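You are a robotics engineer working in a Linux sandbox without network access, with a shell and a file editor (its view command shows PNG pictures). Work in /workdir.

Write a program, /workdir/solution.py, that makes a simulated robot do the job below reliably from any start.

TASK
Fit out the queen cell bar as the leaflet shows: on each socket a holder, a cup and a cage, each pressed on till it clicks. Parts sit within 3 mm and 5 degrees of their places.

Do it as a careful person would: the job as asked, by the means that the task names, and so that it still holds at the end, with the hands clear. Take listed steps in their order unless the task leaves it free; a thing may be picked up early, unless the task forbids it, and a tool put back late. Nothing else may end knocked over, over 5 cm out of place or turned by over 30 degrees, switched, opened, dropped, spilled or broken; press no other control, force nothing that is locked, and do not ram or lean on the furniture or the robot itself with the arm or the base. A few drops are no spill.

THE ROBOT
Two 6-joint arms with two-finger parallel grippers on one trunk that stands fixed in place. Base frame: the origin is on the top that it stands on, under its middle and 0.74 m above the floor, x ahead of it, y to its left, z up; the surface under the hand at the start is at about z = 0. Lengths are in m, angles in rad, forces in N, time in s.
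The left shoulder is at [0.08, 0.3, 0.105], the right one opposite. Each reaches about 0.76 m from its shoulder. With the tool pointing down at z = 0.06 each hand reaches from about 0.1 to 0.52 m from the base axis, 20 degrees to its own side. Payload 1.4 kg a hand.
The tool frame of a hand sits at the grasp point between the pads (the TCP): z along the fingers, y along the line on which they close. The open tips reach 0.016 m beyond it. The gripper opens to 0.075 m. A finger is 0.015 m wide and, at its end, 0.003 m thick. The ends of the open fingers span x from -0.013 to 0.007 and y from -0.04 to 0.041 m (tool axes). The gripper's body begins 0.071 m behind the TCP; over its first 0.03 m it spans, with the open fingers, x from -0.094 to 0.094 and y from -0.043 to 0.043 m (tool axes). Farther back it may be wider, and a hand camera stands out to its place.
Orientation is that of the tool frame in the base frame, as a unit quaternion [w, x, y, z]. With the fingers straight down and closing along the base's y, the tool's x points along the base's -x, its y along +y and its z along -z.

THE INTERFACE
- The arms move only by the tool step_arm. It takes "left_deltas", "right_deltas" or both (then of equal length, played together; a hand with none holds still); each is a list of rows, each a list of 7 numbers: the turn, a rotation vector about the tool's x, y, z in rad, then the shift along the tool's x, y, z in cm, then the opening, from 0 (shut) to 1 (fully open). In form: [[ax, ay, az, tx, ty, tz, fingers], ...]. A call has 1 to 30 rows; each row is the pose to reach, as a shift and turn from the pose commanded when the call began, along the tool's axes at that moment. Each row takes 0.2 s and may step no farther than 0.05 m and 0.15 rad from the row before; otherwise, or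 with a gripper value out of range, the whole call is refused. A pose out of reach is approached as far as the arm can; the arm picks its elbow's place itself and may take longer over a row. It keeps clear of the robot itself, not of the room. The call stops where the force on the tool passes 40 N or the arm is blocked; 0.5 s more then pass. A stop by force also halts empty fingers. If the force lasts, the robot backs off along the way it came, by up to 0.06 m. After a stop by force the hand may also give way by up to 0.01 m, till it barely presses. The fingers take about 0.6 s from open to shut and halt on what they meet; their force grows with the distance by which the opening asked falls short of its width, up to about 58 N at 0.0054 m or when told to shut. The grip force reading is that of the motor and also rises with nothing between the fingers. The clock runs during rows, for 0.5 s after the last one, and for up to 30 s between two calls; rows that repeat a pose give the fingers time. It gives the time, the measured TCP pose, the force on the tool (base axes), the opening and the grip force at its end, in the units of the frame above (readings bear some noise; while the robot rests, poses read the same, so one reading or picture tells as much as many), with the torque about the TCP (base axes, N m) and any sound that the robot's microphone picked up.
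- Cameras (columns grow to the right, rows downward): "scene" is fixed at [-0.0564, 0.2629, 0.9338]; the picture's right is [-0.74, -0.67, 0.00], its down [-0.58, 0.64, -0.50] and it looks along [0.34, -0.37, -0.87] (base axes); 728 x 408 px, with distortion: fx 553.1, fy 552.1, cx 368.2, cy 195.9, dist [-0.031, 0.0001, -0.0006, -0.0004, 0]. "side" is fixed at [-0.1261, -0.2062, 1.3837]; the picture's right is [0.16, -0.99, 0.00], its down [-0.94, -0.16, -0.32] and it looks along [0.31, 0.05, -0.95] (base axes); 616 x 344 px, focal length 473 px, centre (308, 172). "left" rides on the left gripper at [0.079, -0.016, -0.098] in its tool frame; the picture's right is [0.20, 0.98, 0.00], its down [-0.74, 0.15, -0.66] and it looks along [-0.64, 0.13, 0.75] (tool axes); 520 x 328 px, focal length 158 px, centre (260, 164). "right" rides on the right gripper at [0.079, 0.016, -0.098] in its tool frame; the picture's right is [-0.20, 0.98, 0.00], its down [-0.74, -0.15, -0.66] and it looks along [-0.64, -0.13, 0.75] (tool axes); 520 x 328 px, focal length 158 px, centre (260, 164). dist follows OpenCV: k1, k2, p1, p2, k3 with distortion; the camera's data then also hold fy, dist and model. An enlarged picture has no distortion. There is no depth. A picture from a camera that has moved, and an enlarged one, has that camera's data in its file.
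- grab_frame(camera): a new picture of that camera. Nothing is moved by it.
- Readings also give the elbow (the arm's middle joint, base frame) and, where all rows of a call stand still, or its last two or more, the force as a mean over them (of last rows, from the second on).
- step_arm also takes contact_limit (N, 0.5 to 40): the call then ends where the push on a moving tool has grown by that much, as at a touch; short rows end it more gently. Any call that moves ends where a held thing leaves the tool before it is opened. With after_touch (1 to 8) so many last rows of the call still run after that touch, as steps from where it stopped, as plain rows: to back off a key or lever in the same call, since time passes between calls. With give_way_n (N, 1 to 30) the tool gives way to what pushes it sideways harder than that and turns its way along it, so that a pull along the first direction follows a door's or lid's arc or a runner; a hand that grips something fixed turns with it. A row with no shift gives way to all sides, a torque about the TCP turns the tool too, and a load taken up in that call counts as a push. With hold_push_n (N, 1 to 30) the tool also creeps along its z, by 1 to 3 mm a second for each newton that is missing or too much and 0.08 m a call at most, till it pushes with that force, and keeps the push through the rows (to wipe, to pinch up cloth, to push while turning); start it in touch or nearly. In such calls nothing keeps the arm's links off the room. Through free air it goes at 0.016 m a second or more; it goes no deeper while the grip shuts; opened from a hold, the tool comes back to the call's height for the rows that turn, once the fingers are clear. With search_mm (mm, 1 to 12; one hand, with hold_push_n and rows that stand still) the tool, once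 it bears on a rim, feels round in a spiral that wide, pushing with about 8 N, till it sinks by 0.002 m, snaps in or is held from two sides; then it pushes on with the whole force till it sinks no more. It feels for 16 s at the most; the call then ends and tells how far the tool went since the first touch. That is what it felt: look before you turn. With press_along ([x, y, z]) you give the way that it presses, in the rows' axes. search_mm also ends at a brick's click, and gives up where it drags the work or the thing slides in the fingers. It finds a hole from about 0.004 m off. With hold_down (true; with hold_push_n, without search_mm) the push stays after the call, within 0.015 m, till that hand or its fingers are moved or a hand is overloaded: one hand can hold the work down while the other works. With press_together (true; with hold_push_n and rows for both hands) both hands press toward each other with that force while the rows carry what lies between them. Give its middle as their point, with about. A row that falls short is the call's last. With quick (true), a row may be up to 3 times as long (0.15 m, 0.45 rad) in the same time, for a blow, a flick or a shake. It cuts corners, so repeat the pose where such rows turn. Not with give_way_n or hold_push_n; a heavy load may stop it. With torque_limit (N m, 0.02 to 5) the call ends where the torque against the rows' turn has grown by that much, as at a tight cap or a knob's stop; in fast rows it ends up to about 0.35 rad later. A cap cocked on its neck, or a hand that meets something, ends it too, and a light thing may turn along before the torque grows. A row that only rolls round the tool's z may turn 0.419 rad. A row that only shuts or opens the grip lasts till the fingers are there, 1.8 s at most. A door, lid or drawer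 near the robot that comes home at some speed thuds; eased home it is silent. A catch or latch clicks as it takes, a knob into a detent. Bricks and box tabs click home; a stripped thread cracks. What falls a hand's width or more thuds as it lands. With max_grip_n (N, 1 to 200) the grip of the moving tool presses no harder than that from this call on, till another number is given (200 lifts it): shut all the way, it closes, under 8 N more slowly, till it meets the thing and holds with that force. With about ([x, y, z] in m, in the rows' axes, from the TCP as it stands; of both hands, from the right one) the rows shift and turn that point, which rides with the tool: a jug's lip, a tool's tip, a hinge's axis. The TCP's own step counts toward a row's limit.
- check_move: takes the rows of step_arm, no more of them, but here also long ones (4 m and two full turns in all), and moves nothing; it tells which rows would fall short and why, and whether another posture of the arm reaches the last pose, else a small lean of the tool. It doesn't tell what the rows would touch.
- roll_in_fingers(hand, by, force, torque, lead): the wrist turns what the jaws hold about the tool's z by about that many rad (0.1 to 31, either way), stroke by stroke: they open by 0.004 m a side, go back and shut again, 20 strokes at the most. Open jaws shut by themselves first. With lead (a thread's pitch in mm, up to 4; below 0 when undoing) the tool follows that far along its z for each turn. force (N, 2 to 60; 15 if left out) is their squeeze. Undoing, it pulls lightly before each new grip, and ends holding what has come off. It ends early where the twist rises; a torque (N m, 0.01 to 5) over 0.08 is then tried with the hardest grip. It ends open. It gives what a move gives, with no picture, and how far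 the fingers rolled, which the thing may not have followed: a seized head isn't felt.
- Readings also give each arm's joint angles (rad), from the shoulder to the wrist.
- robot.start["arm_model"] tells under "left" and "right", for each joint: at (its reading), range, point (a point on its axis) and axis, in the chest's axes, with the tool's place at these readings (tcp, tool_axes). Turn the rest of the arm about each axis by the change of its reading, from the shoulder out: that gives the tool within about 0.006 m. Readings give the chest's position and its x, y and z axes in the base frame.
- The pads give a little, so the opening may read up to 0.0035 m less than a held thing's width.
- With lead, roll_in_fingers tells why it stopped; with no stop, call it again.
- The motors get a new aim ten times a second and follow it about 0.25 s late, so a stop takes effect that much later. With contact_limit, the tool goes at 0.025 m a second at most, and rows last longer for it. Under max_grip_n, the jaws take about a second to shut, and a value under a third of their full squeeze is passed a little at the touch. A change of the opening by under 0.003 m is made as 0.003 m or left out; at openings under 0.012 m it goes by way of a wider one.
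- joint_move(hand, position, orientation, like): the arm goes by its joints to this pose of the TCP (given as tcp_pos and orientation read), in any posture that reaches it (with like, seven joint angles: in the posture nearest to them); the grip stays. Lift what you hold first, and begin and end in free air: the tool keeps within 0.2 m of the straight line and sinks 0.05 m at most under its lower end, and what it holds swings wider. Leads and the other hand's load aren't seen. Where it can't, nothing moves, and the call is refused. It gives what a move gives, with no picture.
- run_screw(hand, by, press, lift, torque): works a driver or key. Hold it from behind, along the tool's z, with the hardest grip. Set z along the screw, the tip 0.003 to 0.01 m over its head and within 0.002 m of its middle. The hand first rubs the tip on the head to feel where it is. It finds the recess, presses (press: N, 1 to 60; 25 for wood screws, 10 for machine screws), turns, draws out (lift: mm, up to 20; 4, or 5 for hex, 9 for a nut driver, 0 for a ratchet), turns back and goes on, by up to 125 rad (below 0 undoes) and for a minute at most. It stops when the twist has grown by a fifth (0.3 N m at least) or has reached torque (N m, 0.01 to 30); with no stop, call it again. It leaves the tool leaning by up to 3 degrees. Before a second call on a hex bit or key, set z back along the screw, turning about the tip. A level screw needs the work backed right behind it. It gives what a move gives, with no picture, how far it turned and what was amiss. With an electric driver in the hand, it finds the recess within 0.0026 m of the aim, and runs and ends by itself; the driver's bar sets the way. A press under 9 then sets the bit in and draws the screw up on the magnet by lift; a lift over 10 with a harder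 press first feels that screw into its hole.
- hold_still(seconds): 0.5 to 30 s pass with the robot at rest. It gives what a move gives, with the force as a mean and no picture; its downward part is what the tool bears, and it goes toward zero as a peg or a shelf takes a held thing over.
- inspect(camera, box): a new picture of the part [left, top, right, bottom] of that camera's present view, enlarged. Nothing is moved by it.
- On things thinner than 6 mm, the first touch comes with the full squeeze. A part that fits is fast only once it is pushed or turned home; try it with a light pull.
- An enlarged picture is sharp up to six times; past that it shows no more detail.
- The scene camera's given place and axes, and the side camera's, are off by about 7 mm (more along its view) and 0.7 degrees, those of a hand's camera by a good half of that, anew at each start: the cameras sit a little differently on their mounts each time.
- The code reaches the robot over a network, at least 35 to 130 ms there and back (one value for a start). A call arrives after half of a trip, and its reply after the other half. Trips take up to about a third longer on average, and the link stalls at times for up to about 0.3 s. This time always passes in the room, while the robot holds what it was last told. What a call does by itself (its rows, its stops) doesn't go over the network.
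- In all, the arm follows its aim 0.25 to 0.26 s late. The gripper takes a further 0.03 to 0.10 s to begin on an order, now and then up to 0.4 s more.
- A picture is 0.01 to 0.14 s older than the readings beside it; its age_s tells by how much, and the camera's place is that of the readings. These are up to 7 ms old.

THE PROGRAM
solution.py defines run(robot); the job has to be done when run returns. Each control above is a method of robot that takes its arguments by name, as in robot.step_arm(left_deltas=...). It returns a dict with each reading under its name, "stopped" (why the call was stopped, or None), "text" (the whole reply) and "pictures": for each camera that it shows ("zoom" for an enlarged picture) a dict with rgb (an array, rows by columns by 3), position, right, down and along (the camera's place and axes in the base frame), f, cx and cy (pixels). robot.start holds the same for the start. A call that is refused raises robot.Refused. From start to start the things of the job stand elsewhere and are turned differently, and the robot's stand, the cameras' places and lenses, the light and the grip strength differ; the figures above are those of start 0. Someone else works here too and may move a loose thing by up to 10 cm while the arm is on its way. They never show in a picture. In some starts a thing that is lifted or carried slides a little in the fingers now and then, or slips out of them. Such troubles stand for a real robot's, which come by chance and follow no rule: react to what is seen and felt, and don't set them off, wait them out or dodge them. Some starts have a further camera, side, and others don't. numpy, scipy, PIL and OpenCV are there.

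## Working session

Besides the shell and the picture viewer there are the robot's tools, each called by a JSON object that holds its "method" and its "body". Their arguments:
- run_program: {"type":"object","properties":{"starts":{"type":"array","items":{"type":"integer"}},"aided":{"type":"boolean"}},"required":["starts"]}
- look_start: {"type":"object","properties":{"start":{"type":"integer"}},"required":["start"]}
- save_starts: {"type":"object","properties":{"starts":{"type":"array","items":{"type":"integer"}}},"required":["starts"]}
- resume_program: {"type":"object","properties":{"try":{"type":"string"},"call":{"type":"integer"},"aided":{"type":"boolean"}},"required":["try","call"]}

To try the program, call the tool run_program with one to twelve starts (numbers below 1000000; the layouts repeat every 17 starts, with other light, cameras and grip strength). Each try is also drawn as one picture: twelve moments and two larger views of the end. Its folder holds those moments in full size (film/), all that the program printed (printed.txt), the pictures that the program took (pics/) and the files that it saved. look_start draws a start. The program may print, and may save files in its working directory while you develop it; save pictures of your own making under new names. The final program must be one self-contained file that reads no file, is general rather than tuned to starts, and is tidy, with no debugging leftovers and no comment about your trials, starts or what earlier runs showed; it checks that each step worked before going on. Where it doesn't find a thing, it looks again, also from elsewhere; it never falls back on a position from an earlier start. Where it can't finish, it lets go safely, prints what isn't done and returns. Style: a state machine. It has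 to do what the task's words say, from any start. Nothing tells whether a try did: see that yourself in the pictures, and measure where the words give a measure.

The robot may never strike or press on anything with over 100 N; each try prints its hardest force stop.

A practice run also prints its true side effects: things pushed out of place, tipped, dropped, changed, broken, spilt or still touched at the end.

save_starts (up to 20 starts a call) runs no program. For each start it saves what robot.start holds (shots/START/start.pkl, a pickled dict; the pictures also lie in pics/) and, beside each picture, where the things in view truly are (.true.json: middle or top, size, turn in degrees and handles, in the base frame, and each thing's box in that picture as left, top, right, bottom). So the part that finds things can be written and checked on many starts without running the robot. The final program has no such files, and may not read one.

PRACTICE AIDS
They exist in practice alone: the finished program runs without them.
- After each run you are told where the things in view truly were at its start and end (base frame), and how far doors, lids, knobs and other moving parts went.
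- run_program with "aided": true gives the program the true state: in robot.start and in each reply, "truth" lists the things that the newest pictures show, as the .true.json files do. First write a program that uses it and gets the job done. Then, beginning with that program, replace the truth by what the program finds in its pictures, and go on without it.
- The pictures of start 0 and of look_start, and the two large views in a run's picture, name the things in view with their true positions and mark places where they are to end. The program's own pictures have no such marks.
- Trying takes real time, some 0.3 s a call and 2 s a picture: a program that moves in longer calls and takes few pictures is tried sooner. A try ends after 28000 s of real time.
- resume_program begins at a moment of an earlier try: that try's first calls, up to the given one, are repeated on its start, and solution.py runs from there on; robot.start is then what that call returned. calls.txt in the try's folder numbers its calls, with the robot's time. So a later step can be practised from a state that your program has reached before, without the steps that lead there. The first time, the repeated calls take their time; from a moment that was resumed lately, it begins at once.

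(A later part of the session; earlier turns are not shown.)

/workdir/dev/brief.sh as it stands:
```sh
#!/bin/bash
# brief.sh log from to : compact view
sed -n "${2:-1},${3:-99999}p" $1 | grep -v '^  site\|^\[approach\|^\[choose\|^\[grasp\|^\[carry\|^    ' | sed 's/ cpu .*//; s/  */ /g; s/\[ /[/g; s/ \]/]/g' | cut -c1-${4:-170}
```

```bash
cd /workdir; n=$(grep -n '^\[release' runs/021_start1/log.txt | tail -1 | cut -d: -f1); bash dev/brief.sh runs/021_start1/log.txt $((n+4)) $((n+110)) 170 | head -50; echo; n=$(grep -n '^\[set_down' runs/021_start2/log.txt | tail -1 | cut -d: -f1); bash dev/brief.sh runs/021_start2/log.txt $((n-14)) $((n+40)) 170; tail -n 12 runs/021_start2/log.txt | cut -c1-150
```

```text
 PLAN cup [285.3 -173.84 5.9] [-0.78 -0.63 0.01] r p[286. -174. 17.] b219 t-0 l0 g24 c9.5 sNone
 seen #157 [285.53 -173.04 7.95] moved [0.24 0.8 2.05] turned 1 ev 0.88 was 0.14 face [10.79 6.9] TRUE-est [-0.93 -0.25 -1.95] tilt 90
 follow #158 sup 0.73 n 94 [286.54 -172.13 7.48] tool [-1.79 0.33 33.98] gamma 89.7 side 0.1 gap 23.8 TRUE-est [-1.94 -1.17 -1.48] tilt 90
 touch [0. 0.06 -0.04 -0.04] [3.2, 1.7, 12.0]
 grip False 0.0236 want [0.5 -0. 11.3] seen [-1.26 -0.5 29.47]
 PLAN cup [285.3 -173.84 5.9] [-0.78 -0.63 0.01] r p[287. -172. 18.] b219 t-15 l0 g24 c9.7 sNone
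 seen #159 [285.97 -174.01 7.75] moved [0.67 -0.17 1.85] turned 1 ev 0.03 was 1.03 face [6.41 1.05] TRUE-est [-1.36 0.72 -1.75] tilt 90
 follow #160 sup 0.64 n 94 [285.92 -173.2 8.97] tool [-6.95 1.27 31.91] gamma 104.8 side 0.1 gap 23.8 TRUE-est [-1.31 -0.09 -2.97] tilt 90
 touch [0. 0.12 0.12 -0.] [3.1, 2.0, 9.7]
 grip False 0.0236 want [-0.43 -0. 12.34] seen [-7.41 0.65 26.25]
 PLAN cup [285.3 -173.84 5.9] [-0.78 -0.63 0.01] r p[286. -177. 20.] b219 t15 l10 g18 c10.2 sNone
 seen #161 [285.42 -174.43 9.07] moved [0.13 -0.58 3.17] turned 90 ev 1.00 was 0.53 face [18.7 -1.24] TRUE-est [-0.82 1.13 -3.07] tilt 90
 PLAN cup [285.42 -174.43 7.34] [0.02 -0.02 -1.] r p[282. -174. 25.] b180 t30 l0 g24 c2.2 sNone
 UNSEEN #162 [285.42 -174.43 7.34] moved [0. 0. 0.] turned 0 ev 1.00 was 1.00 face [18.7 -1.24] TRUE-est [-0.82 1.13 -1.34] tilt 90
[search] call 1415 t 1174
bar [246.17 -178.46 24.05] offset [-9.6 -1.71 0.] true [235. -180. 24.] Counter({'cage': 5, 'cup': 1})
 PLAN cup [285.85 -173.72 4.66] [-0.77 -0.64 -0.02] r p[288. -178. 20.] b220 t14 l18 g18 c6.4 sNone
 seen #163 [286.89 -173.44 6.2] moved [1.04 0.28 1.54] turned 2 ev 1.00 was 0.18 face [14.92 8.97] TRUE-est [-2.29 0.15 -0.2] tilt 90
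 follow #164 sup 0.63 n 89 [287.58 -172.43 6.7] tool [5.46 -5.21 35.74] gamma 76.3 side -0.1 gap 18.0 TRUE-est [-2.97 -0.86 -0.7] tilt 90
 touch [0. -0.93 -0.92 -0.92] [2.0, -1.4, 11.8]
 grip False 0.0180 want [2.75 0. 15.54] seen [3.85 -1.41 20.67]
 PLAN cup [285.85 -173.72 4.66] [-0.77 -0.64 -0.02] r p[286. -180. 20.] b220 t28 l18 g18 c6.6 sNone
 seen #165 [288.03 -172.69 5.01] moved [2.18 1.03 0.35] turned 93 ev 1.00 was 1.18 face [16.6 -1.34] TRUE-est [-3.43 -0.6 0.99] tilt 90
 PLAN cup [288.03 -172.69 7.61] [0.06 0.04 -1.] r p[285. -174. 26.] b195 t30 l0 g24 c2.3 sNone
 UNSEEN #166 [288.03 -172.69 7.61] moved [0. 0. 0.] turned 0 ev 0.97 was 0.97 face [16.6 -1.34] TRUE-est [-3.43 -0.6 -1.61] tilt 90
[search] call 1571 t 1274
bar [246.17 -178.46 24.05] offset [-9.6 -1.71 0.] true [235. -180. 24.] Counter({'cage': 6, 'cup': 1})
 PLAN cup [285.29 -173.62 7.83] [-0.79 -0.61 0.03] r p[287. -178. 23.] b217 t14 l18 g18 c9.2 sNone
 seen #167 [284.83 -174.99 10.24] moved [-0.46 -1.37 2.41] turned 93 ev 1.00 was 0.31 face [19.27 -1.25] TRUE-est [-0.22 1.7 -4.24] tilt 90
 PLAN cup [284.83 -174.99 7.38] [0.01 0.03 -1.] r p[281. -174. 25.] b165 t30 l0 g18 c4.4 sNone
 UNSEEN #168 [284.83 -174.99 7.38] moved [0. 0. 0.] turned 0 ev 0.98 was 0.98 face [19.27 -1.25] TRUE-est [-0.22 1.7 -1.38] tilt 90
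[search] call 1692 t 1344
bar [246.17 -178.46 24.05] offset [-9.6 -1.71 0.] true [235. -180. 24.] Counter({'cage': 6, 'cup': 1})
 PLAN cup [285.87 -174.24 7.54] [0.78 0.63 0.02] r p[286. -180. 23.] b219 t28 l18 g18 c7.2 sNone
 seen #169 [290.76 -169.47 2.03] moved [4.89 4.77 -5.51] turned 91 ev 1.00 was 0.03 face [15.03 -1.62] TRUE-est [-6.16 -3.82 3.97] tilt 90
 PLAN cup [290.76 -169.47 7.31] [0. 0.02 -1.] r p[295. -172. 25.] b150 t-28 l0 g24 c2.2 sNone
 seen #170 [286.57 -171.84 6.53] moved [-4.19 -2.37 -0.78] turned 89 ev 0.00 was 1.00 face [1.35 4.41] TRUE-est [-1.97 -1.45 -0.53] tilt 90
 PLAN cup [286.57 -171.84 5.95] [0.78 0.63 -0.01] r p[287. -175. 20.] b219 t15 l10 g18 c5.7 sNone
 seen #171 [284.54 -173.74 9.44] moved [-2.03 -1.9 3.49] turned 90 ev 1.00 was 0.01 face [18.86 -1.33] TRUE-est [0.06 0.45 -3.44] tilt 90
 PLAN cup [284.54 -173.74 7.3] [0. -0.02 -1.] r p[281. -174. 25.] b180 t30 l0 g24 c5.6 sNone
 UNSEEN #172 [284.54 -173.74 7.3] moved [0. 0. 0.] turned 0 ev 1.00 was 1.00 face [18.86 -1.33] TRUE-est [0.06 0.45 -1.3] tilt 90
[search] call 1836 t 1435
bar [246.17 -178.46 24.05] offset [-9.6 -1.71 0.] true [235. -180. 24.] Counter({'cage': 5, 'cup': 1})
 PLAN cup [285.42 -173.86 7.53] [-0.79 -0.61 0.02] r p[287. -179. 22.] b217 t14 l18 g18 c9.2 sNone
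 seen #173 [284.7 -175.76 10.44] moved [-0.72 -1.91 2.92] turned 92 ev 1.00 was 0.31 face [19.33 -1.2] TRUE-est [-0.09 2.47 -4.44] tilt 90

 PLAN cup [166.94 -195.75 5.99] [-0.94 0.34 0.02] r p[166. -196. 17.] b340 t-0 l0 g24 c0.0 sNone
 barred
 PLAN cup [166.94 -195.75 5.99] [-0.94 0.34 0.02] r p[166. -195. 19.] b160 t15 l0 g24 c0.3 sNone
 seen #186 [166.73 -195.27 6.07] moved [-0.2 0.48 0.07] turned 11 ev 1.00 was 0.16 face [15.24 2.45] TRUE-est [-2.2 1.08 0.93] tilt 180
 follow #187 sup 0.72 n 86 [164.99 -193.03 9.29] tool [8.37 2.18 30.02] gamma 74.2 side 4.4 gap 23.8 TRUE-est [-0.46 -1.16 -2.29] tilt 180
 touch [0. -2.99 -5.8 -8.19 -8.22 -8.21] [-0.1, 0.5, 13.0]
 follow #188 sup 0.51 n 86 [166.05 -192.67 8.04] tool [-0.54 2.81 11.01] gamma 74.3 side 5.0 gap 23.8 TRUE-est [-1.52 -1.52 -1.04] tilt 180
 follow #189 sup 0.52 n 85 [165.85 -192.52 8.17] tool [1.42 -0.83 12.53] gamma 74.4 side 5.7 gap 23.8 TRUE-est [-1.31 -1.67 -1.17] tilt 180
 grip True 0.0109 want [1.92 -0. 12.48] seen [1.33 -0.66 12.54]
 PLAN cup [1.42 -0. 12.53] [0.96 0. -0.27] r p[248. -479. 18.] b150 t16 l0 g24 c7.7 sNone
[set_down] call 1618 t 1287
 touch [0. -2.7 -4.91 -8.4 -9.26 -9.21] [-0.5, -1.4, 10.4]
 PLAN cup [250.38 -480.42 5.9] [-0.87 0.5 -0.] r p[241. -475. 17.] b150 t44 l0 g24 c0.8 sNone
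 seen #191 [261.11 -489.9 -0.32] moved [10.73 -9.48 -6.22] turned 89 ev 0.76 was 1.15 face [9.44 -0.64] TRUE-est [-15.58 13.71 7.32] tilt 180
 PLAN cup [261.11 -489.9 7.28] [-0.01 0.01 -1.] r p[264. -487. 25.] b45 t30 l0 g24 c0.6 sNone
 seen #192 [239.19 -483.32 -1.94] moved [-21.92 6.58 -9.23] turned 1 ev 1.00 was 0.76 face [13.13 -0.13] TRUE-est [6.34 7.13 8.94] tilt 180
 PLAN cup [239.19 -483.32 7.31] [0.02 0.01 -1.] r p[242. -481. 25.] b45 t30 l0 g24 c0.6 sNone
 seen #193 [240.73 -485.64 -3.04] moved [1.54 -2.32 -10.35] turned 0 ev 1.00 was 1.50 face [14.95 -0.07] TRUE-est [4.81 9.45 10.04] tilt 180
 PLAN cup [240.73 -485.64 7.29] [0.01 0.01 -1.] r p[243. -483. 25.] b45 t30 l0 g24 c0.6 sNone
 seen #194 [239.41 -485.3 -3.48] moved [-1.32 0.34 -10.78] turned 0 ev 1.00 was 1.50 face [15.29 -0.12] TRUE-est [6.13 9.11 10.48] tilt 180
 PLAN cup [239.41 -485.3 7.28] [0.01 0.01 -1.] r p[242. -483. 25.] b45 t30 l0 g24 c0.6 sNone
 seen #195 [240.41 -485.33 -3.37] moved [1. -0.03 -10.65] turned 0 ev 1.00 was 1.50 face [15.28 -0.1] TRUE-est [5.12 9.14 10.37] tilt 180
 PLAN cup [240.41 -485.33 7.27] [0.01 0.01 -1.] r p[243. -483. 25.] b45 t30 l0 g24 c0.6 sNone
 seen #196 [239.92 -485.41 -3.28] moved [-0.49 -0.08 -10.54] turned 1 ev 1.00 was 1.50 face [15.16 -0.12] TRUE-est [5.62 9.23 10.28] tilt 180
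 PLAN cup [239.92 -485.41 7.28] [0. 0.01 -1.] r p[242. -483. 25.] b45 t30 l0 g24 c0.6 sNone
 seen #197 [240.06 -485.34 -3.11] moved [0.14 0.07 -10.39] turned 1 ev 1.00 was 1.50 face [15.33 -0.13] TRUE-est [5.48 9.15 10.11] tilt 180
 PLAN cup [240.06 -485.34 7.27] [0.01 0.01 -1.] r p[243. -483. 25.] b45 t30 l0 g24 c0.6 sNone
 seen #198 [239.72 -485.51 -3.61] moved [-0.34 -0.17 -10.88] turned 0 ev 1.00 was 1.50 face [15.33 -0.14] TRUE-est [5.82 9.32 10.61] tilt 180
 PLAN cup [239.72 -485.51 7.25] [0.01 0.01 -1.] r p[242. -483. 25.] b45 t30 l0 g24 c0.6 sNone
 seen #199 [239.73 -485.51 -3.71] moved [0.02 0. -10.96] turned 0 ev 1.00 was 1.50 face [15.34 -0.12] TRUE-est [5.8 9.32 10.71] tilt 180
 PLAN cup [239.73 -485.51 7.25] [0.01 0.01 -1.] r p[242. -483. 25.] b45 t30 l0 g24 c0.6 sNone
[approach] call 2424 t 1777 cpu 197 mem 263 filled [2 2 2 2 1]
  seen #343 [ 240.01 -485.42   -3.73] moved [ -0.21   0.24 -10.99] turned 0 ev 1.00 was 1.50 face [15.42 -0.12] TRUE-est [ 5.52  9.23 10.73] tilt 180
[choose] call 2428 t 1781 cpu 197 mem 263 filled [2 2 2 2 1]
  PLAN cup [ 240.01 -485.42    7.25] [ 0.    0.01 -1.  ] r p[ 243. -483.   25.] b45 t30 l0 g24 c0.6 sNone
[approach] call 2430 t 1781 cpu 198 mem 263 filled [2 2 2 2 1]
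  seen #344 [ 240.29 -485.35   -3.49] moved [  0.28   0.07 -10.75] turned 0 ev 1.00 was 1.50 face [15.4  -0.09] TRUE-est [ 5.25  9.16 10.49] tilt 180
[choose] call 2432 t 1783 cpu 198 mem 263 filled [2 2 2 2 1]
  PLAN cup [ 240.29 -485.35    7.26] [ 0.01  0.01 -1.  ] r p[ 243. -483.   25.] b45 t30 l0 g24 c0.6 sNone
[approach] call 2434 t 1783 cpu 199 mem 263 filled [2 2 2 2 1]
  seen #345 [ 239.93 -485.38   -3.98] moved [ -0.36  -0.03 -11.24] turned 0 ev 1.00 was 1.50 face [15.42 -0.18] TRUE-est [ 5.6   9.19 10.98] tilt 180
[finish] call 2436 t 1785 cpu 199 mem 263 filled [2 2 2 2 1]
END [2 2 2 2 1] {'survey': 1, 'choose': 201, 'approach': 196, 'grasp': 18, 'carry': 19, 'align': 9, 'press': 9, 'release': 9, 'set_down': 9, 'recover'
```

```bash
cd /workdir; n=$(grep -n '^\[set_down' runs/021_start2/log.txt | tail -2 | head -1 | cut -d: -f1); bash dev/brief.sh runs/021_start2/log.txt $((n-14)) $((n+9)) 170; cd dev; python3 pics.py 21_1 157 158 161 162 164 170 21_2 186 191 193
```

```text
 PLAN cup [363.49 -254.93 5.9] [-0.26 0.97 -0.] r p[361. -245. 17.] b105 t44 l0 g24 c0.8 sNone
 seen #150 [359.59 -250.79 5.02] moved [-3.9 4.14 -0.88] turned 1 ev 1.00 was 1.25 face [23.49 2.8] TRUE-est [-2.05 -4.4 0.98] tilt 90
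 follow #151 sup 0.97 n 86 [360.33 -249.57 4.66] tool [16.01 2.2 30.8] gamma 46.3 side -0.1 gap 24.1 TRUE-est [-2.79 -5.62 1.34] tilt 90
 touch [0. -1.67 -4.65 -6.22 -6.23] [1.3, 2.6, 6.3]
 follow #152 sup 0.71 n 86 [361.18 -249.58 3.91] tool [0.5 -0.34 15.02] gamma 46.3 side 0.3 gap 24.1 TRUE-est [-3.64 -5.61 2.09] tilt 90
 follow #153 sup 0.79 n 86 [360.86 -248.61 3.79] tool [0.65 -0.34 14.81] gamma 46.2 side 0.5 gap 24.1 TRUE-est [-3.32 -6.58 2.21] tilt 90
 grip True 0.0109 want [0.35 -0. 15.69] seen [0.95 0.04 14.61]
 PLAN cup [0.65 -0. 14.81] [0.72 0. -0.69] r p[131. -403. 19.] b45 t-38 l0 g24 c3.7 sNone
 barred
 PLAN cup [0.65 -0. 14.81] [0.72 0. -0.69] r p[360. -247. 19.] b285 t-38 l0 g24 c3.7 sNone
[set_down] call 1322 t 1061
 touch [0. -2.37 -4.81 -6.87 -7.41 -7.61] [-0.9, 1.8, 6.2]
 PLAN cup [363.83 -256.93 7.2] [0. 0. 1.] r p[364. -257. 24.] b300 t-0 l0 g24 c0.0 sNone
 seen #155 [362.56 -256.23 7.15] moved [-1.27 0.71 -0.05] turned 0 ev 1.00 was 1.50 face [22.71 4.37] TRUE-est [-4.02 -1.96 -0.15] tilt 0
 follow #156 sup 0.98 n 112 [363.93 -255.75 7.09] tool [1.18 -0.73 38.39] gamma 0.1 side 0.1 gap 23.8 TRUE-est [-5.4 -2.44 -0.09] tilt 0
 follow #157 sup 0.85 n 112 [364.74 -255.67 6.93] tool [1.48 -0.06 17.29] gamma 0.1 side 0.0 gap 23.8 TRUE-est [-6.21 -2.52 0.07] tilt 0
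 follow #158 sup 0.85 n 112 [364.81 -255.91 7.08] tool [1.53 -0.03 17.27] gamma 0.2 side 0.0 gap 23.8 TRUE-est [-6.28 -2.28 -0.08] tilt 0
```

View /workdir/v/a.png

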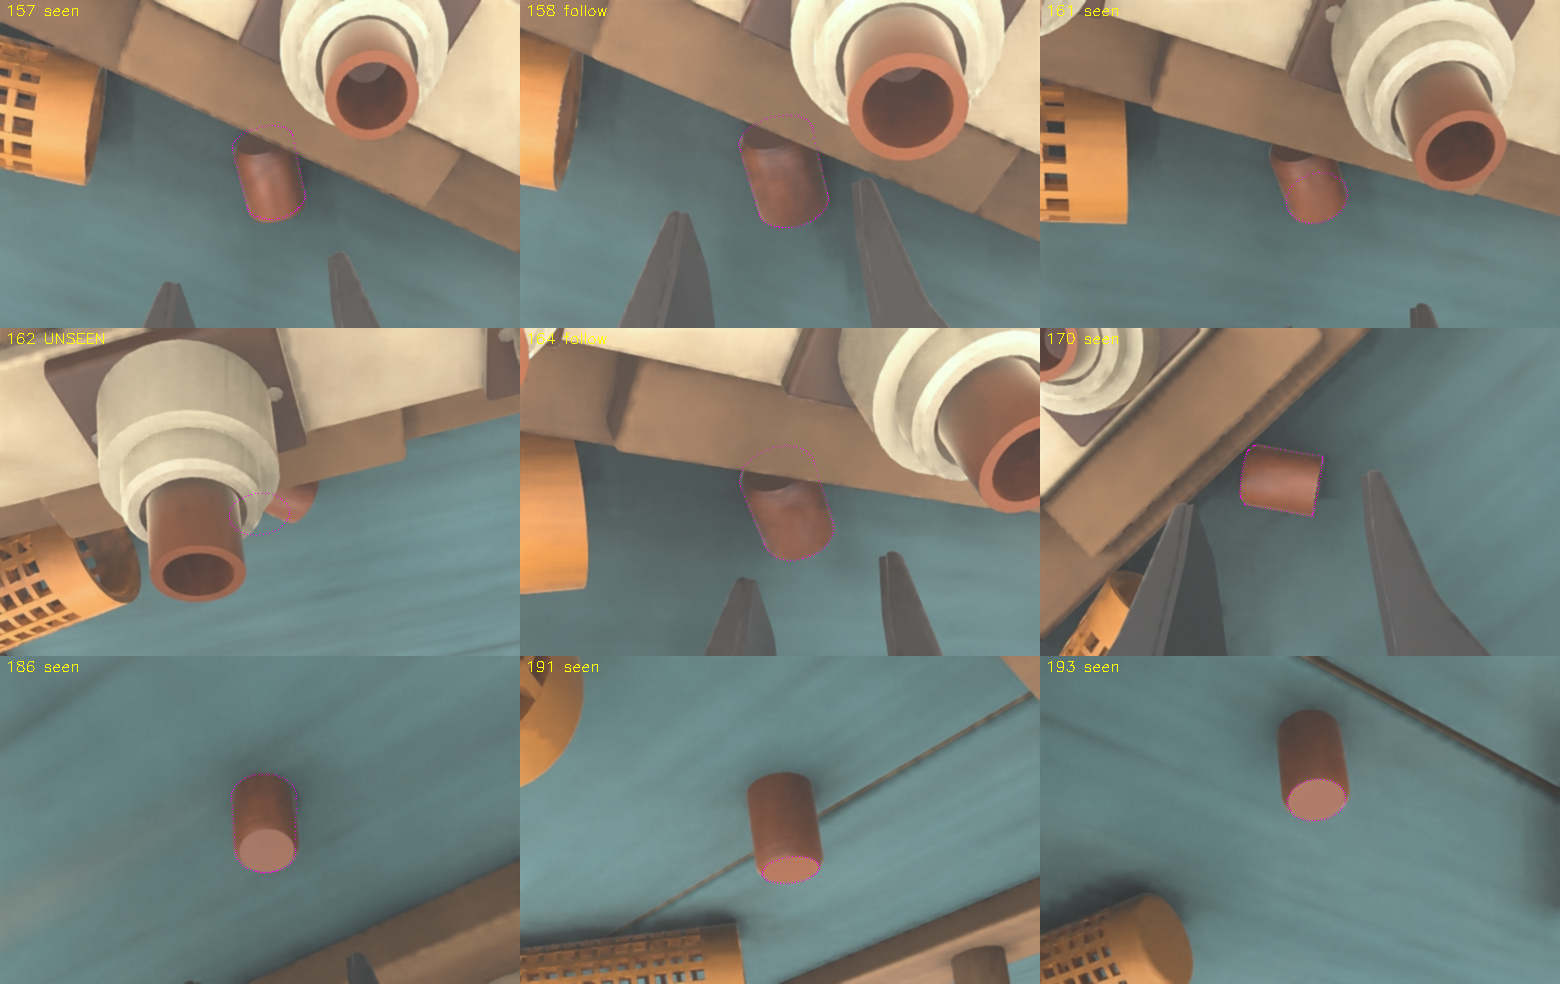

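```bash
cd /workdir; wc -l src/*; cat src/h_job.py
```

```text
   219 src/a_geometry.py
   402 src/b_vision.py
   199 src/c_calib.py
   221 src/d_arm.py
   250 src/e_finding.py
   158 src/f_room.py
   231 src/g_planner.py
   476 src/h_job.py
  2156 total


# ---------------------------------------------------------------- the job

# Where a hand looks from: degrees inward, radius, height, tilt, lean and roll.
LOOKOUTS = np.array([(0, 0.22, 0.16, 0, 0, 0), (0, 0.31, 0.13, -0.05, -0.3, 0.4), (30, 0.32, 0.13, 0, 0.25, -0.5),
                     (55, 0.33, 0.14, 0, -0.2, 0.3), (65, 0.19, 0.13, -0.15, 0, -0.4), (30, 0.2, 0.12, 0.35, 0, 0.6),
                     (30, 0.22, 0.1, -0.1, 0.35, 0), (-35, 0.3, 0.15, 0, 0, -0.3), (-60, 0.19, 0.13, -0.2, 0, 0.3)])


class Job:
    """The state machine: each state is a method that returns the next one.

    survey -> choose -> approach -> grasp -> carry -> set_down -> choose ...
                                                   -> align -> press -> release -> choose ...
    A part that is missing leads to search, a press without a click to withdraw or regrip,
    a move that is cut short to recover.
    """

    MOST_VISITS = {"survey": 3, "search": 12, "choose": 200, "grasp": 80, "carry": 200, "press": 70, "recover": 25}

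    def __init__(self, robot):
        self.arms = [Arm(robot, side) for side in ("right", "left")]
        self.room, self.arm = Room(self.arms), self.arms[0]
        self.bar = self.free = None
        self.part = None           # the loose part that is to be taken
        self.seen = None           # that part, as the hand's camera last saw it
        self.held = None           # the part in the fingers, in the tool's frame
        self.gripped = None        # that part and a view of it, from when the fingers shut on it
        self.retake = False        # whether it is to be set down and taken anew
        self.stance = None         # the pose that the tool is heading for
        self.site = None           # the socket's place and the bar's axes, as the hand's camera last saw them
        self.shunned = []          # postures in which something has failed
        self.searched = False      # whether the table was searched since a part last went missing
        self.regrips = 0           # how often the held part was gripped anew on its socket
        self.visits = Counter()

    def work(self):
        state = self.survey
        while state:
            name = state.__name__
            self.visits[name] += 1
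            if self.visits[name] > self.MOST_VISITS.get(name, np.inf):
                state = self.finish
            dev_state(self, state)  # DEV
            try:
                state = state()
            except Interrupted:
                state = None if state == self.finish else self.recover
        for kind, needed in zip(KINDS, range(1, 4)):
            if (self.room.filled < needed).any():
                print(f"Not done: no {kind.name} on sockets {(np.flatnonzero(self.room.filled < needed) + 1).tolist()}.")

    # ------------------------------------------------------------ helpers

    def planner(self, part):
        return Planner(self.room, part.kind, self.shunned, part.tries)

    def shun(self, barred=False):
        self.shunned.append((self.stance.arm, self.stance.hover(), barred))

    def stance_is_clear(self):
        """Ask the robot whether the stance keeps off its body; one that doesn't is barred."""
        stance = self.stance
        clear = all(stance.arm.clear_of_body(stance.posture(height)) for height in (-0.002, stance.rise))
        if not clear:
            trace("  barred")  # DEV
            self.shun(barred=True)
        return clear

    def travel(self, goal):
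        """Take the arm that is out to a posture; False if there is no clear way."""
        route = self.room.route(self.arm, goal, hand_spheres(self.arm.chain, self.arm.gap, self.held))
        if route:
            self.arm.go(*route)
        return bool(route)

    def park(self):
        if not self.travel(self.arm.home):
            self.arm.rise(0.06)
            return self.travel(self.arm.home)
        return True

    def bring_out(self, arm):
        """Make this the arm that is out; the other one waits at home."""
        if arm is not self.arm and self.park():
            self.arm = arm
        return arm is self.arm

    def follow(self, reach, ground=None):
        """Measure the part that is to be taken anew; the table's height is known if it was touched."""
        seen, kind = self.seen, self.seen.kind
        view = self.arm.close_view(seen.ends, kind.radius + reach + 0.002)
        _, centre, axes = best_match(view, kind, [(seen.centre, frame_of(seen.axis))], [reach, reach, 0.002])
        slope = 0.004 if is_standing(seen.axis) or kind is CUP else 0.03
        expected = seen.centre if ground is None else np.r_[seen.centre[:2], ground + kind.lowest(seen.axis)]
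        fit = Fit([view], kind, centre, axes, belief([0.01, 0.01, 0.002 if ground is None else 0.0003],
                                                     [slope, slope, 0.1]), expected=expected)
        dev_fit(self, "follow", view, fit)  # DEV
        self.seen = seen.at(fit.centre, fit.axis)
        return fit.support > 0.45

    def shut_on(self, part):
        """Shut the fingers, gently at first, on a part that is between them; False if they don't meet it."""
        held = part.in_tool(*self.arm.pose())
        for squeeze in (6, part.kind.squeeze):
            self.arm.fingers(0.0, squeeze)
            if min(abs(self.arm.gap + 0.0008 - width) for width in (2 * part.kind.radius, part.kind.length)) > 0.002:
                return False
        self.held = held.at(held.centre * [1, 0, 1], unit(held.axis * ([1, 0, 1] if abs(held.axis[1]) < 0.7 else [0, 1, 0])))
        self.gripped, self.retake = (self.view_held(), self.held), False
        dev_pic(self, "gripped", self.gripped[0], part.kind, *dev_pose(self))  # DEV
        return True

    def still_held(self):
        """Whether the fingers are on the part; one that they have lost is looked for."""
        if self.held and self.arm.gap < 1.4 * self.held.kind.radius:
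            trace("  LOST", self.arm.gap)  # DEV
            self.held, self.searched = None, False
        return bool(self.held)

    def view_held(self):
        return self.arm.close_view(self.held.in_room(*self.arm.pose()).ends, self.held.kind.radius + 0.008)

    def watch_held(self):
        """See how far the held part has slid in the fingers; one that looks otherwise is to be taken anew."""
        (before, first), view = self.gripped, self.view_held()
        slide = slide_between(before, view, first)
        if slide is None or slide > 0.002 and first.kind is not CAGE:
            self.retake = True
        if slide is not None:
            self.held = first.at(first.centre + slide * first.axis, first.axis)
        dev_held(self, view)  # DEV
        return view

    def measure_site(self, reach, views=()):
        """See where the socket is; False if the bar doesn't show there."""
        (place, axes), shape = self.site, Bar(self.stance.socket)
        view = self.arm.close_view(place + np.outer([-0.075, 0.075], axes[:, 0]), 0.02)
        shift = place - self.room.sockets[self.stance.socket]
        blockers = [part.at(part.centre + shift, UP) for part in self.room.fitted()]
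        blockers += [self.held.in_room(view.tcp, view.tool)] if self.held else []
        _, centre, _ = best_match(view, shape, [(place, axes)], reach, blockers)
        fit = Fit([view, *views], shape, centre, axes, belief(0.006, 0.015), blockers)
        dev_fit(self, "site", view, fit, blockers)  # DEV
        if fit.support > 0.6:
            self.site = (fit.centre, fit.axes)
        return fit.support > 0.6

    def seat(self, kind):
        """Where the foot of a part is when it is home on the socket."""
        return self.site[0] + UP * (kind.seat - kind.length / 2 - Bar.TOP)

    def off_seat(self):
        """From the seat to the held part's foot."""
        return self.arm.locate(self.held.ends[0]) - self.seat(self.held.kind)

    def let_go(self, gap, rise):
        self.held = None
        self.arm.relax()
        self.arm.fingers(gap)
        self.arm.rise(rise)

    # ------------------------------------------------------------ states

    def survey(self):
        """Look the table over with both hands, calibrate them on what they see, and chart the room."""
        views, chains = [], [arm.chain for arm in self.arms]
        for arm in self.arms:
            arm.go(arm.home)
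            fingers = []
            for gap in (Arm.FULL_GAP, 0.025):
                arm.fingers(gap)
                fingers.append(arm.view_of(arm.picture(190, 110, 140)))
            arm.fingers(0.0)
            wide = []
            for lookout in LOOKOUTS[:None if arm.side == "right" else -2]:
                arm.go(arm.posture(*lookout + (self.visits["survey"] > 1) * RANDOM.normal(0, [5, 0, 0, 0.1, 0.1, 0.2])))
                wide.append(arm.wide_view())
            arm.go(arm.home)
            arm.white[:] = white_of([view.pixels for view in wide])
            support = find_mount(arm.chain, fingers)
            trace("mount", arm.side, support, arm.chain.mount_shift * 1e3)  # DEV
            views += wide
        dev_save("survey", self, views)  # DEV
        rough_calibration(chains, views)
        mosaic = Mosaic(views)
        bar = mosaic.bar()
        if bar is None:
            return self.survey
        self.room.loose = mosaic.parts(KINDS, bar)
        fine_calibration(chains, mosaic, bar, self.room.loose)
        mosaic = Mosaic(views)
        self.bar, self.free = mosaic.bar() or bar, mosaic.free
        self.room.chart(self.free, self.bar)
        dev_survey(self)  # DEV
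        return self.choose

    def search(self):
        """Look the table over again, from new places that are clear."""
        views = []
        for arm in sorted(self.arms, key=lambda arm: arm is not self.arm):
            if not self.bring_out(arm):
                continue
            arm.fingers(0.0)
            for lookout in LOOKOUTS:
                varied = lookout + RANDOM.normal(0, [9, 0.025, 0.015, 0.12, 0.12, 0.35], (30, 6))
                goals = np.array([arm.posture(*row) for row in varied])
                goals = goals[arm.chain.slack(goals) > 0.05]
                goals = goals[self.room.clearances(arm, goals, hand_spheres(arm.chain, 0.0)).min(0) > 0.03]
                if len(goals) and self.travel(goals[0]):
                    views.append(arm.wide_view())
        dev_save("search", self, views)  # DEV
        if views:
            mosaic = Mosaic(views)
            found = mosaic.parts(KINDS[self.room.filled.min():], self.bar, self.room.fitted())
            for part in self.room.loose:
                same = [new for new in found if new.kind is part.kind and np.linalg.norm(new.centre - part.centre) < 0.015]
                if same:
                    same[0].tries = part.tries
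                elif mosaic.free[Plan.cell(part.centre)] < 0.5:
                    found.append(part)
            self.room.loose, self.free = found, np.maximum(self.free, mosaic.free)
            self.room.chart(self.free, self.bar)
        self.searched = True
        dev_survey(self)  # DEV
        return self.choose

    def choose(self):
        """Pick the next part: first all holders, then all cups, then all cages."""
        stage, self.site = self.room.filled.min(), None
        if stage == len(KINDS):
            return self.finish
        known = Counter(part.kind for part in self.room.loose)
        if not self.searched and any(known[kind] < (self.room.filled <= k).sum() for k, kind in enumerate(KINDS)):
            return self.search
        parts = [part for part in self.room.loose if part.kind is KINDS[stage]]
        begun = [[part] for part in parts if part.tries.any()]
        for group in begun + [[part for part in parts if not part.tries.any()]]:
            choice = group and self.planner(group[0]).pick(group, self.arm)
            if choice:
                self.part, self.stance = choice
                dev_plan(self, self.part)  # DEV
                return self.approach if self.stance_is_clear() else self.choose
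        return self.search

    def approach(self):
        """Go over the part, and see that it lies as it did."""
        part, kind = self.part, self.part.kind
        if self.bring_out(self.stance.arm):
            self.arm.fingers(self.stance.gap)
        if self.arm is not self.stance.arm or not self.travel(self.stance.hover()):
            trace("  no route")  # DEV
            self.shun()
            return self.choose
        view = self.arm.close_view(part.ends, kind.radius + 0.02)
        seen = recognise([view], kind, part.centre, 0.016)
        dev_seen(self, view, part, seen)  # DEV
        if seen is None:
            self.room.loose.remove(part)
            self.searched = False
            self.shun()
            return self.choose
        evidence = seen.evidence + min(part.evidence, 0.5) * seen.axis @ part.axis
        part.evidence, axis = abs(evidence), seen.axis * (1 if evidence >= 0 else -1)
        if np.linalg.norm(seen.centre - part.centre) > 0.009 or angle_between(axis, part.axis) > 0.25:
            part.centre, part.axis = np.r_[seen.centre[:2], kind.lowest(axis)], axis
            return self.choose
        self.seen = part.at(seen.centre, UP * np.sign(axis[2]) if is_standing(axis) else axis)
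        return self.grasp

    def grasp(self):
        """Go down on the part by sight, shut the fingers on it and lift it."""
        arm, part, kind, stance = self.arm, self.part, self.part.kind, self.stance
        grip = part.in_tool(stance.p, stance.R).centre
        standing = is_standing(part.axis)

        def move(height, sideways, upward):
            R = stance.R if standing else turn_onto(part.axis, self.seen.axis) @ stance.R
            arm.place(grip, self.seen.centre + UP * height, R, sideways, upward, rounds=4)

        move(0.022, 0.0015, 0.002)
        found, ground = self.follow(0.004), None
        if found and kind is CUP and not standing:
            spheres = hand_spheres(arm.chain, arm.gap)
            lowest = spheres[np.argmin(spheres[:, :3] @ stance.R[2] - spheres[:, 3])]
            move(0.005, 0.0015, 0.0015)
            if arm.touch(lowest[:3], 0.01):
                ground = arm.locate(lowest[:3])[2] - lowest[3]
                found = ground < self.seen.centre[2] - kind.radius + 0.003 and self.follow(0.003, ground)
        elif found:
            move(0.0, 0.001, 0.001)
            found = self.follow(0.003)
        if found:
            move(0.0, 0.001, 0.001)
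            arm.relax()
            found = self.follow(0.002, ground)
        found = found and self.shut_on(self.seen)
        trace("  grip", found, arm.gap, "want", grip * 1e3, "seen", self.seen.in_tool(*arm.pose()).centre * 1e3)  # DEV
        if not found:
            self.let_go(stance.gap, stance.rise)
            self.shun()
            return self.choose
        self.regrips = 0
        self.room.loose.remove(part)
        arm.rise(stance.rise)
        return self.carry if self.still_held() else self.choose

    def carry(self):
        """Take the held part over a socket, or over the spot where it is to be set down."""
        self.site = None
        stance = self.planner(self.held).put(self.arm, self.held, may_insert=not self.retake)
        if stance.cost == np.inf:
            return self.finish
        self.stance = stance
        dev_plan(self, self.held)  # DEV
        if not self.stance_is_clear():
            return self.carry
        if not self.travel(stance.hover()):
            trace("  no route")  # DEV
            self.shun()
            return self.carry
        if not self.still_held():
            return self.choose
        return self.set_down if stance.socket is None else self.align

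    def set_down(self):
        """Put the held part on the table, to take it anew."""
        arm, stance, kind = self.arm, self.stance, self.held.kind
        part = self.held.in_room(stance.p, stance.R)
        low = self.held.centre - stance.R[2] * kind.lowest(part.axis)
        spot = stance.p + stance.R @ low
        arm.place(low, spot + UP * 0.024, stance.R, 0.003, 0.003)
        arm.place(low, spot + UP * 0.007, stance.R, 0.003, 0.0015)
        arm.touch(low, 0.016)
        part = self.held.in_room(*arm.pose())
        part.axis = UP * np.sign(part.axis[2]) if is_standing(part.axis) else unit(part.axis * [1, 1, 0])
        part.centre[2] = kind.lowest(part.axis)
        self.room.loose.append(part)
        self.let_go(stance.gap, stance.rise)
        return self.choose

    def align(self):
        """Bring the held part's foot just over its seat, by sight of both."""
        arm, kind = self.arm, self.held.kind
        self.site, arm.clicks = (self.room.sockets[self.stance.socket], self.room.bar_axes), 0
        self.watch_held()
        if self.retake or not self.measure_site(0.012):
            self.shun()
            return self.carry
        low = kind.entry + 0.003
        for height in (low + 0.009, low, low, low, low, low):
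            R = turn_onto(self.stance.R @ self.held.axis, UP) @ self.stance.R
            arm.place(self.held.ends[0], self.seat(kind) + UP * height, R, 0.0005 if height == low else 0.001,
                      0.0012, 0.015, rounds=5)
            if not self.still_held():
                return self.choose
            self.measure_site(0.003, [self.watch_held()])
            dev_miss(self, "align", self.off_seat())  # DEV
            if self.retake or height == low and np.hypot(*self.off_seat()[:2]) < 0.0006:
                break
        if self.retake or np.hypot(*self.off_seat()[:2]) > 0.0015:
            self.shun()
            return self.withdraw
        return self.press

    def press(self):
        """Press the held part down, harder and harder, till it clicks."""
        arm, held, kind, socket = self.arm, self.held, self.held.kind, self.stance.socket
        foot, line, R = held.ends[0], self.seat(kind), arm.pose()[1]
        arm.touch(foot, self.off_seat()[2] + 0.001)
        dev_look(self, "touched")  # DEV
        for force in range(10, 26 if kind is CAGE and not held.tries[socket] else 31, 5):
            arm.push(foot, line, R, force)
            trace("  push", force, self.off_seat() * 1e3, arm.force, arm.clicks)  # DEV
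            if force == 15 and not arm.clicks and self.off_seat()[2] > kind.entry - 0.002:
                dev_look(self, "on rim")  # DEV
                arm.feel_for_hole(12)
                line = arm.locate(foot)
                trace("  felt", self.off_seat() * 1e3, arm.force, arm.clicks)  # DEV
                if not arm.clicks and self.off_seat()[2] > kind.entry - 0.001:
                    break
            if arm.clicks:
                dev_look(self, "clicked")  # DEV
                return self.release
        dev_look(self, "no click")  # DEV
        if kind is CAGE and self.off_seat()[2] < 0.001:
            held.tries[socket] += 1       # it went all the way down, and this socket doesn't catch it
        else:
            self.retake = True
            self.shun()
        return self.withdraw

    def withdraw(self):
        """Lift the held part off the socket that didn't take it, watching that the bar stays down."""
        arm, site, foot = self.arm, self.site, self.held.ends[0]
        arm.relax()
        here, R = arm.locate(foot), arm.pose()[1]
        for height in self.seat(self.held.kind)[2] + np.array([0.005, 0.009]):
            if height > here[2]:
                arm.place(foot, np.r_[here[:2], height], R, 0.002, 0.001, 0.04, rounds=2)
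                self.measure_site(0.006)
                lifted, self.site = self.site[0][2] - site[0][2], site
                trace("  lifted", lifted * 1e3, self.off_seat() * 1e3)  # DEV
                if lifted > 0.003:
                    arm.place(foot, here, R, 0.002, 0.001, 0.04)
                    return self.regrip
        arm.rise(self.stance.rise - self.off_seat()[2])
        if not self.still_held():
            return self.choose
        self.watch_held()
        return self.carry

    def regrip(self):
        """Leave a part that is stuck half on where it is, and grip it anew, straight."""
        arm, kind, gap = self.arm, self.held.kind, self.stance.gap
        self.regrips += 1
        if self.regrips > 2:
            print(f"Not done: the {kind.name} on socket {self.stance.socket + 1} didn't click.")
            return self.release
        part = self.held.at(self.seat(kind) + UP * (kind.length / 2 + 0.0015), UP)
        grip = self.room.part_on(self.stance.socket, kind).in_tool(self.stance.p, self.stance.R)
        arm.relax()
        arm.fingers(gap)
        arm.place(grip.centre, part.centre, self.stance.R, 0.0007, 0.001, 0.015, rounds=5)
        arm.relax()
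        if self.shut_on(part):
            return self.press
        self.searched = False
        self.let_go(gap, self.stance.rise)
        return self.choose

    def release(self):
        """Let go of the part that has clicked, and see that it sits on its socket."""
        kind, socket = self.held.kind, self.stance.socket
        self.room.filled[socket] += 1
        self.let_go(self.stance.gap, self.stance.rise + 0.005)
        self.measure_site(0.003)
        part = Part(kind, self.seat(kind) + UP * kind.length / 2, UP)
        view = self.arm.close_view(part.ends, kind.radius + 0.006)
        fit = Fit([view], kind, part.centre, frame_of(UP), belief(0.002, 0.03))
        dev_fit(self, "seated", view, fit)  # DEV
        dev_miss(self, "seated share %.2f" % colour_share(view, kind, part.centre, UP), fit.centre - part.centre, kind)  # DEV
        return self.choose

    def recover(self):
        """Take the push off after a move that was cut short, and get clear."""
        if self.bar is None:
            return self.survey
        self.arm.relax()
        was_held = self.held
        if self.stance and bool(was_held) == self.still_held():
            self.shun()
        if self.held and self.site:
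            return self.release if self.arm.clicks else self.withdraw
        if not self.held and self.stance:
            self.arm.fingers(max(self.stance.gap, self.arm.gap))
        self.arm.rise(0.025)
        return self.carry if self.held else self.choose

    def finish(self):
        """Put down what is still held, and take the hands clear."""
        if self.still_held():
            self.stance = self.planner(self.held).put(self.arm, self.held, may_insert=False)
            if self.stance.cost < np.inf and self.travel(self.stance.hover()):
                self.set_down()
            else:
                self.arm.touch(self.held.centre, 0.15)
                self.let_go(2 * self.held.kind.radius + 0.012, HOVER)
        if self.bar is not None:
            self.park()
        return None


def run(robot):
    Job(robot).work()
```

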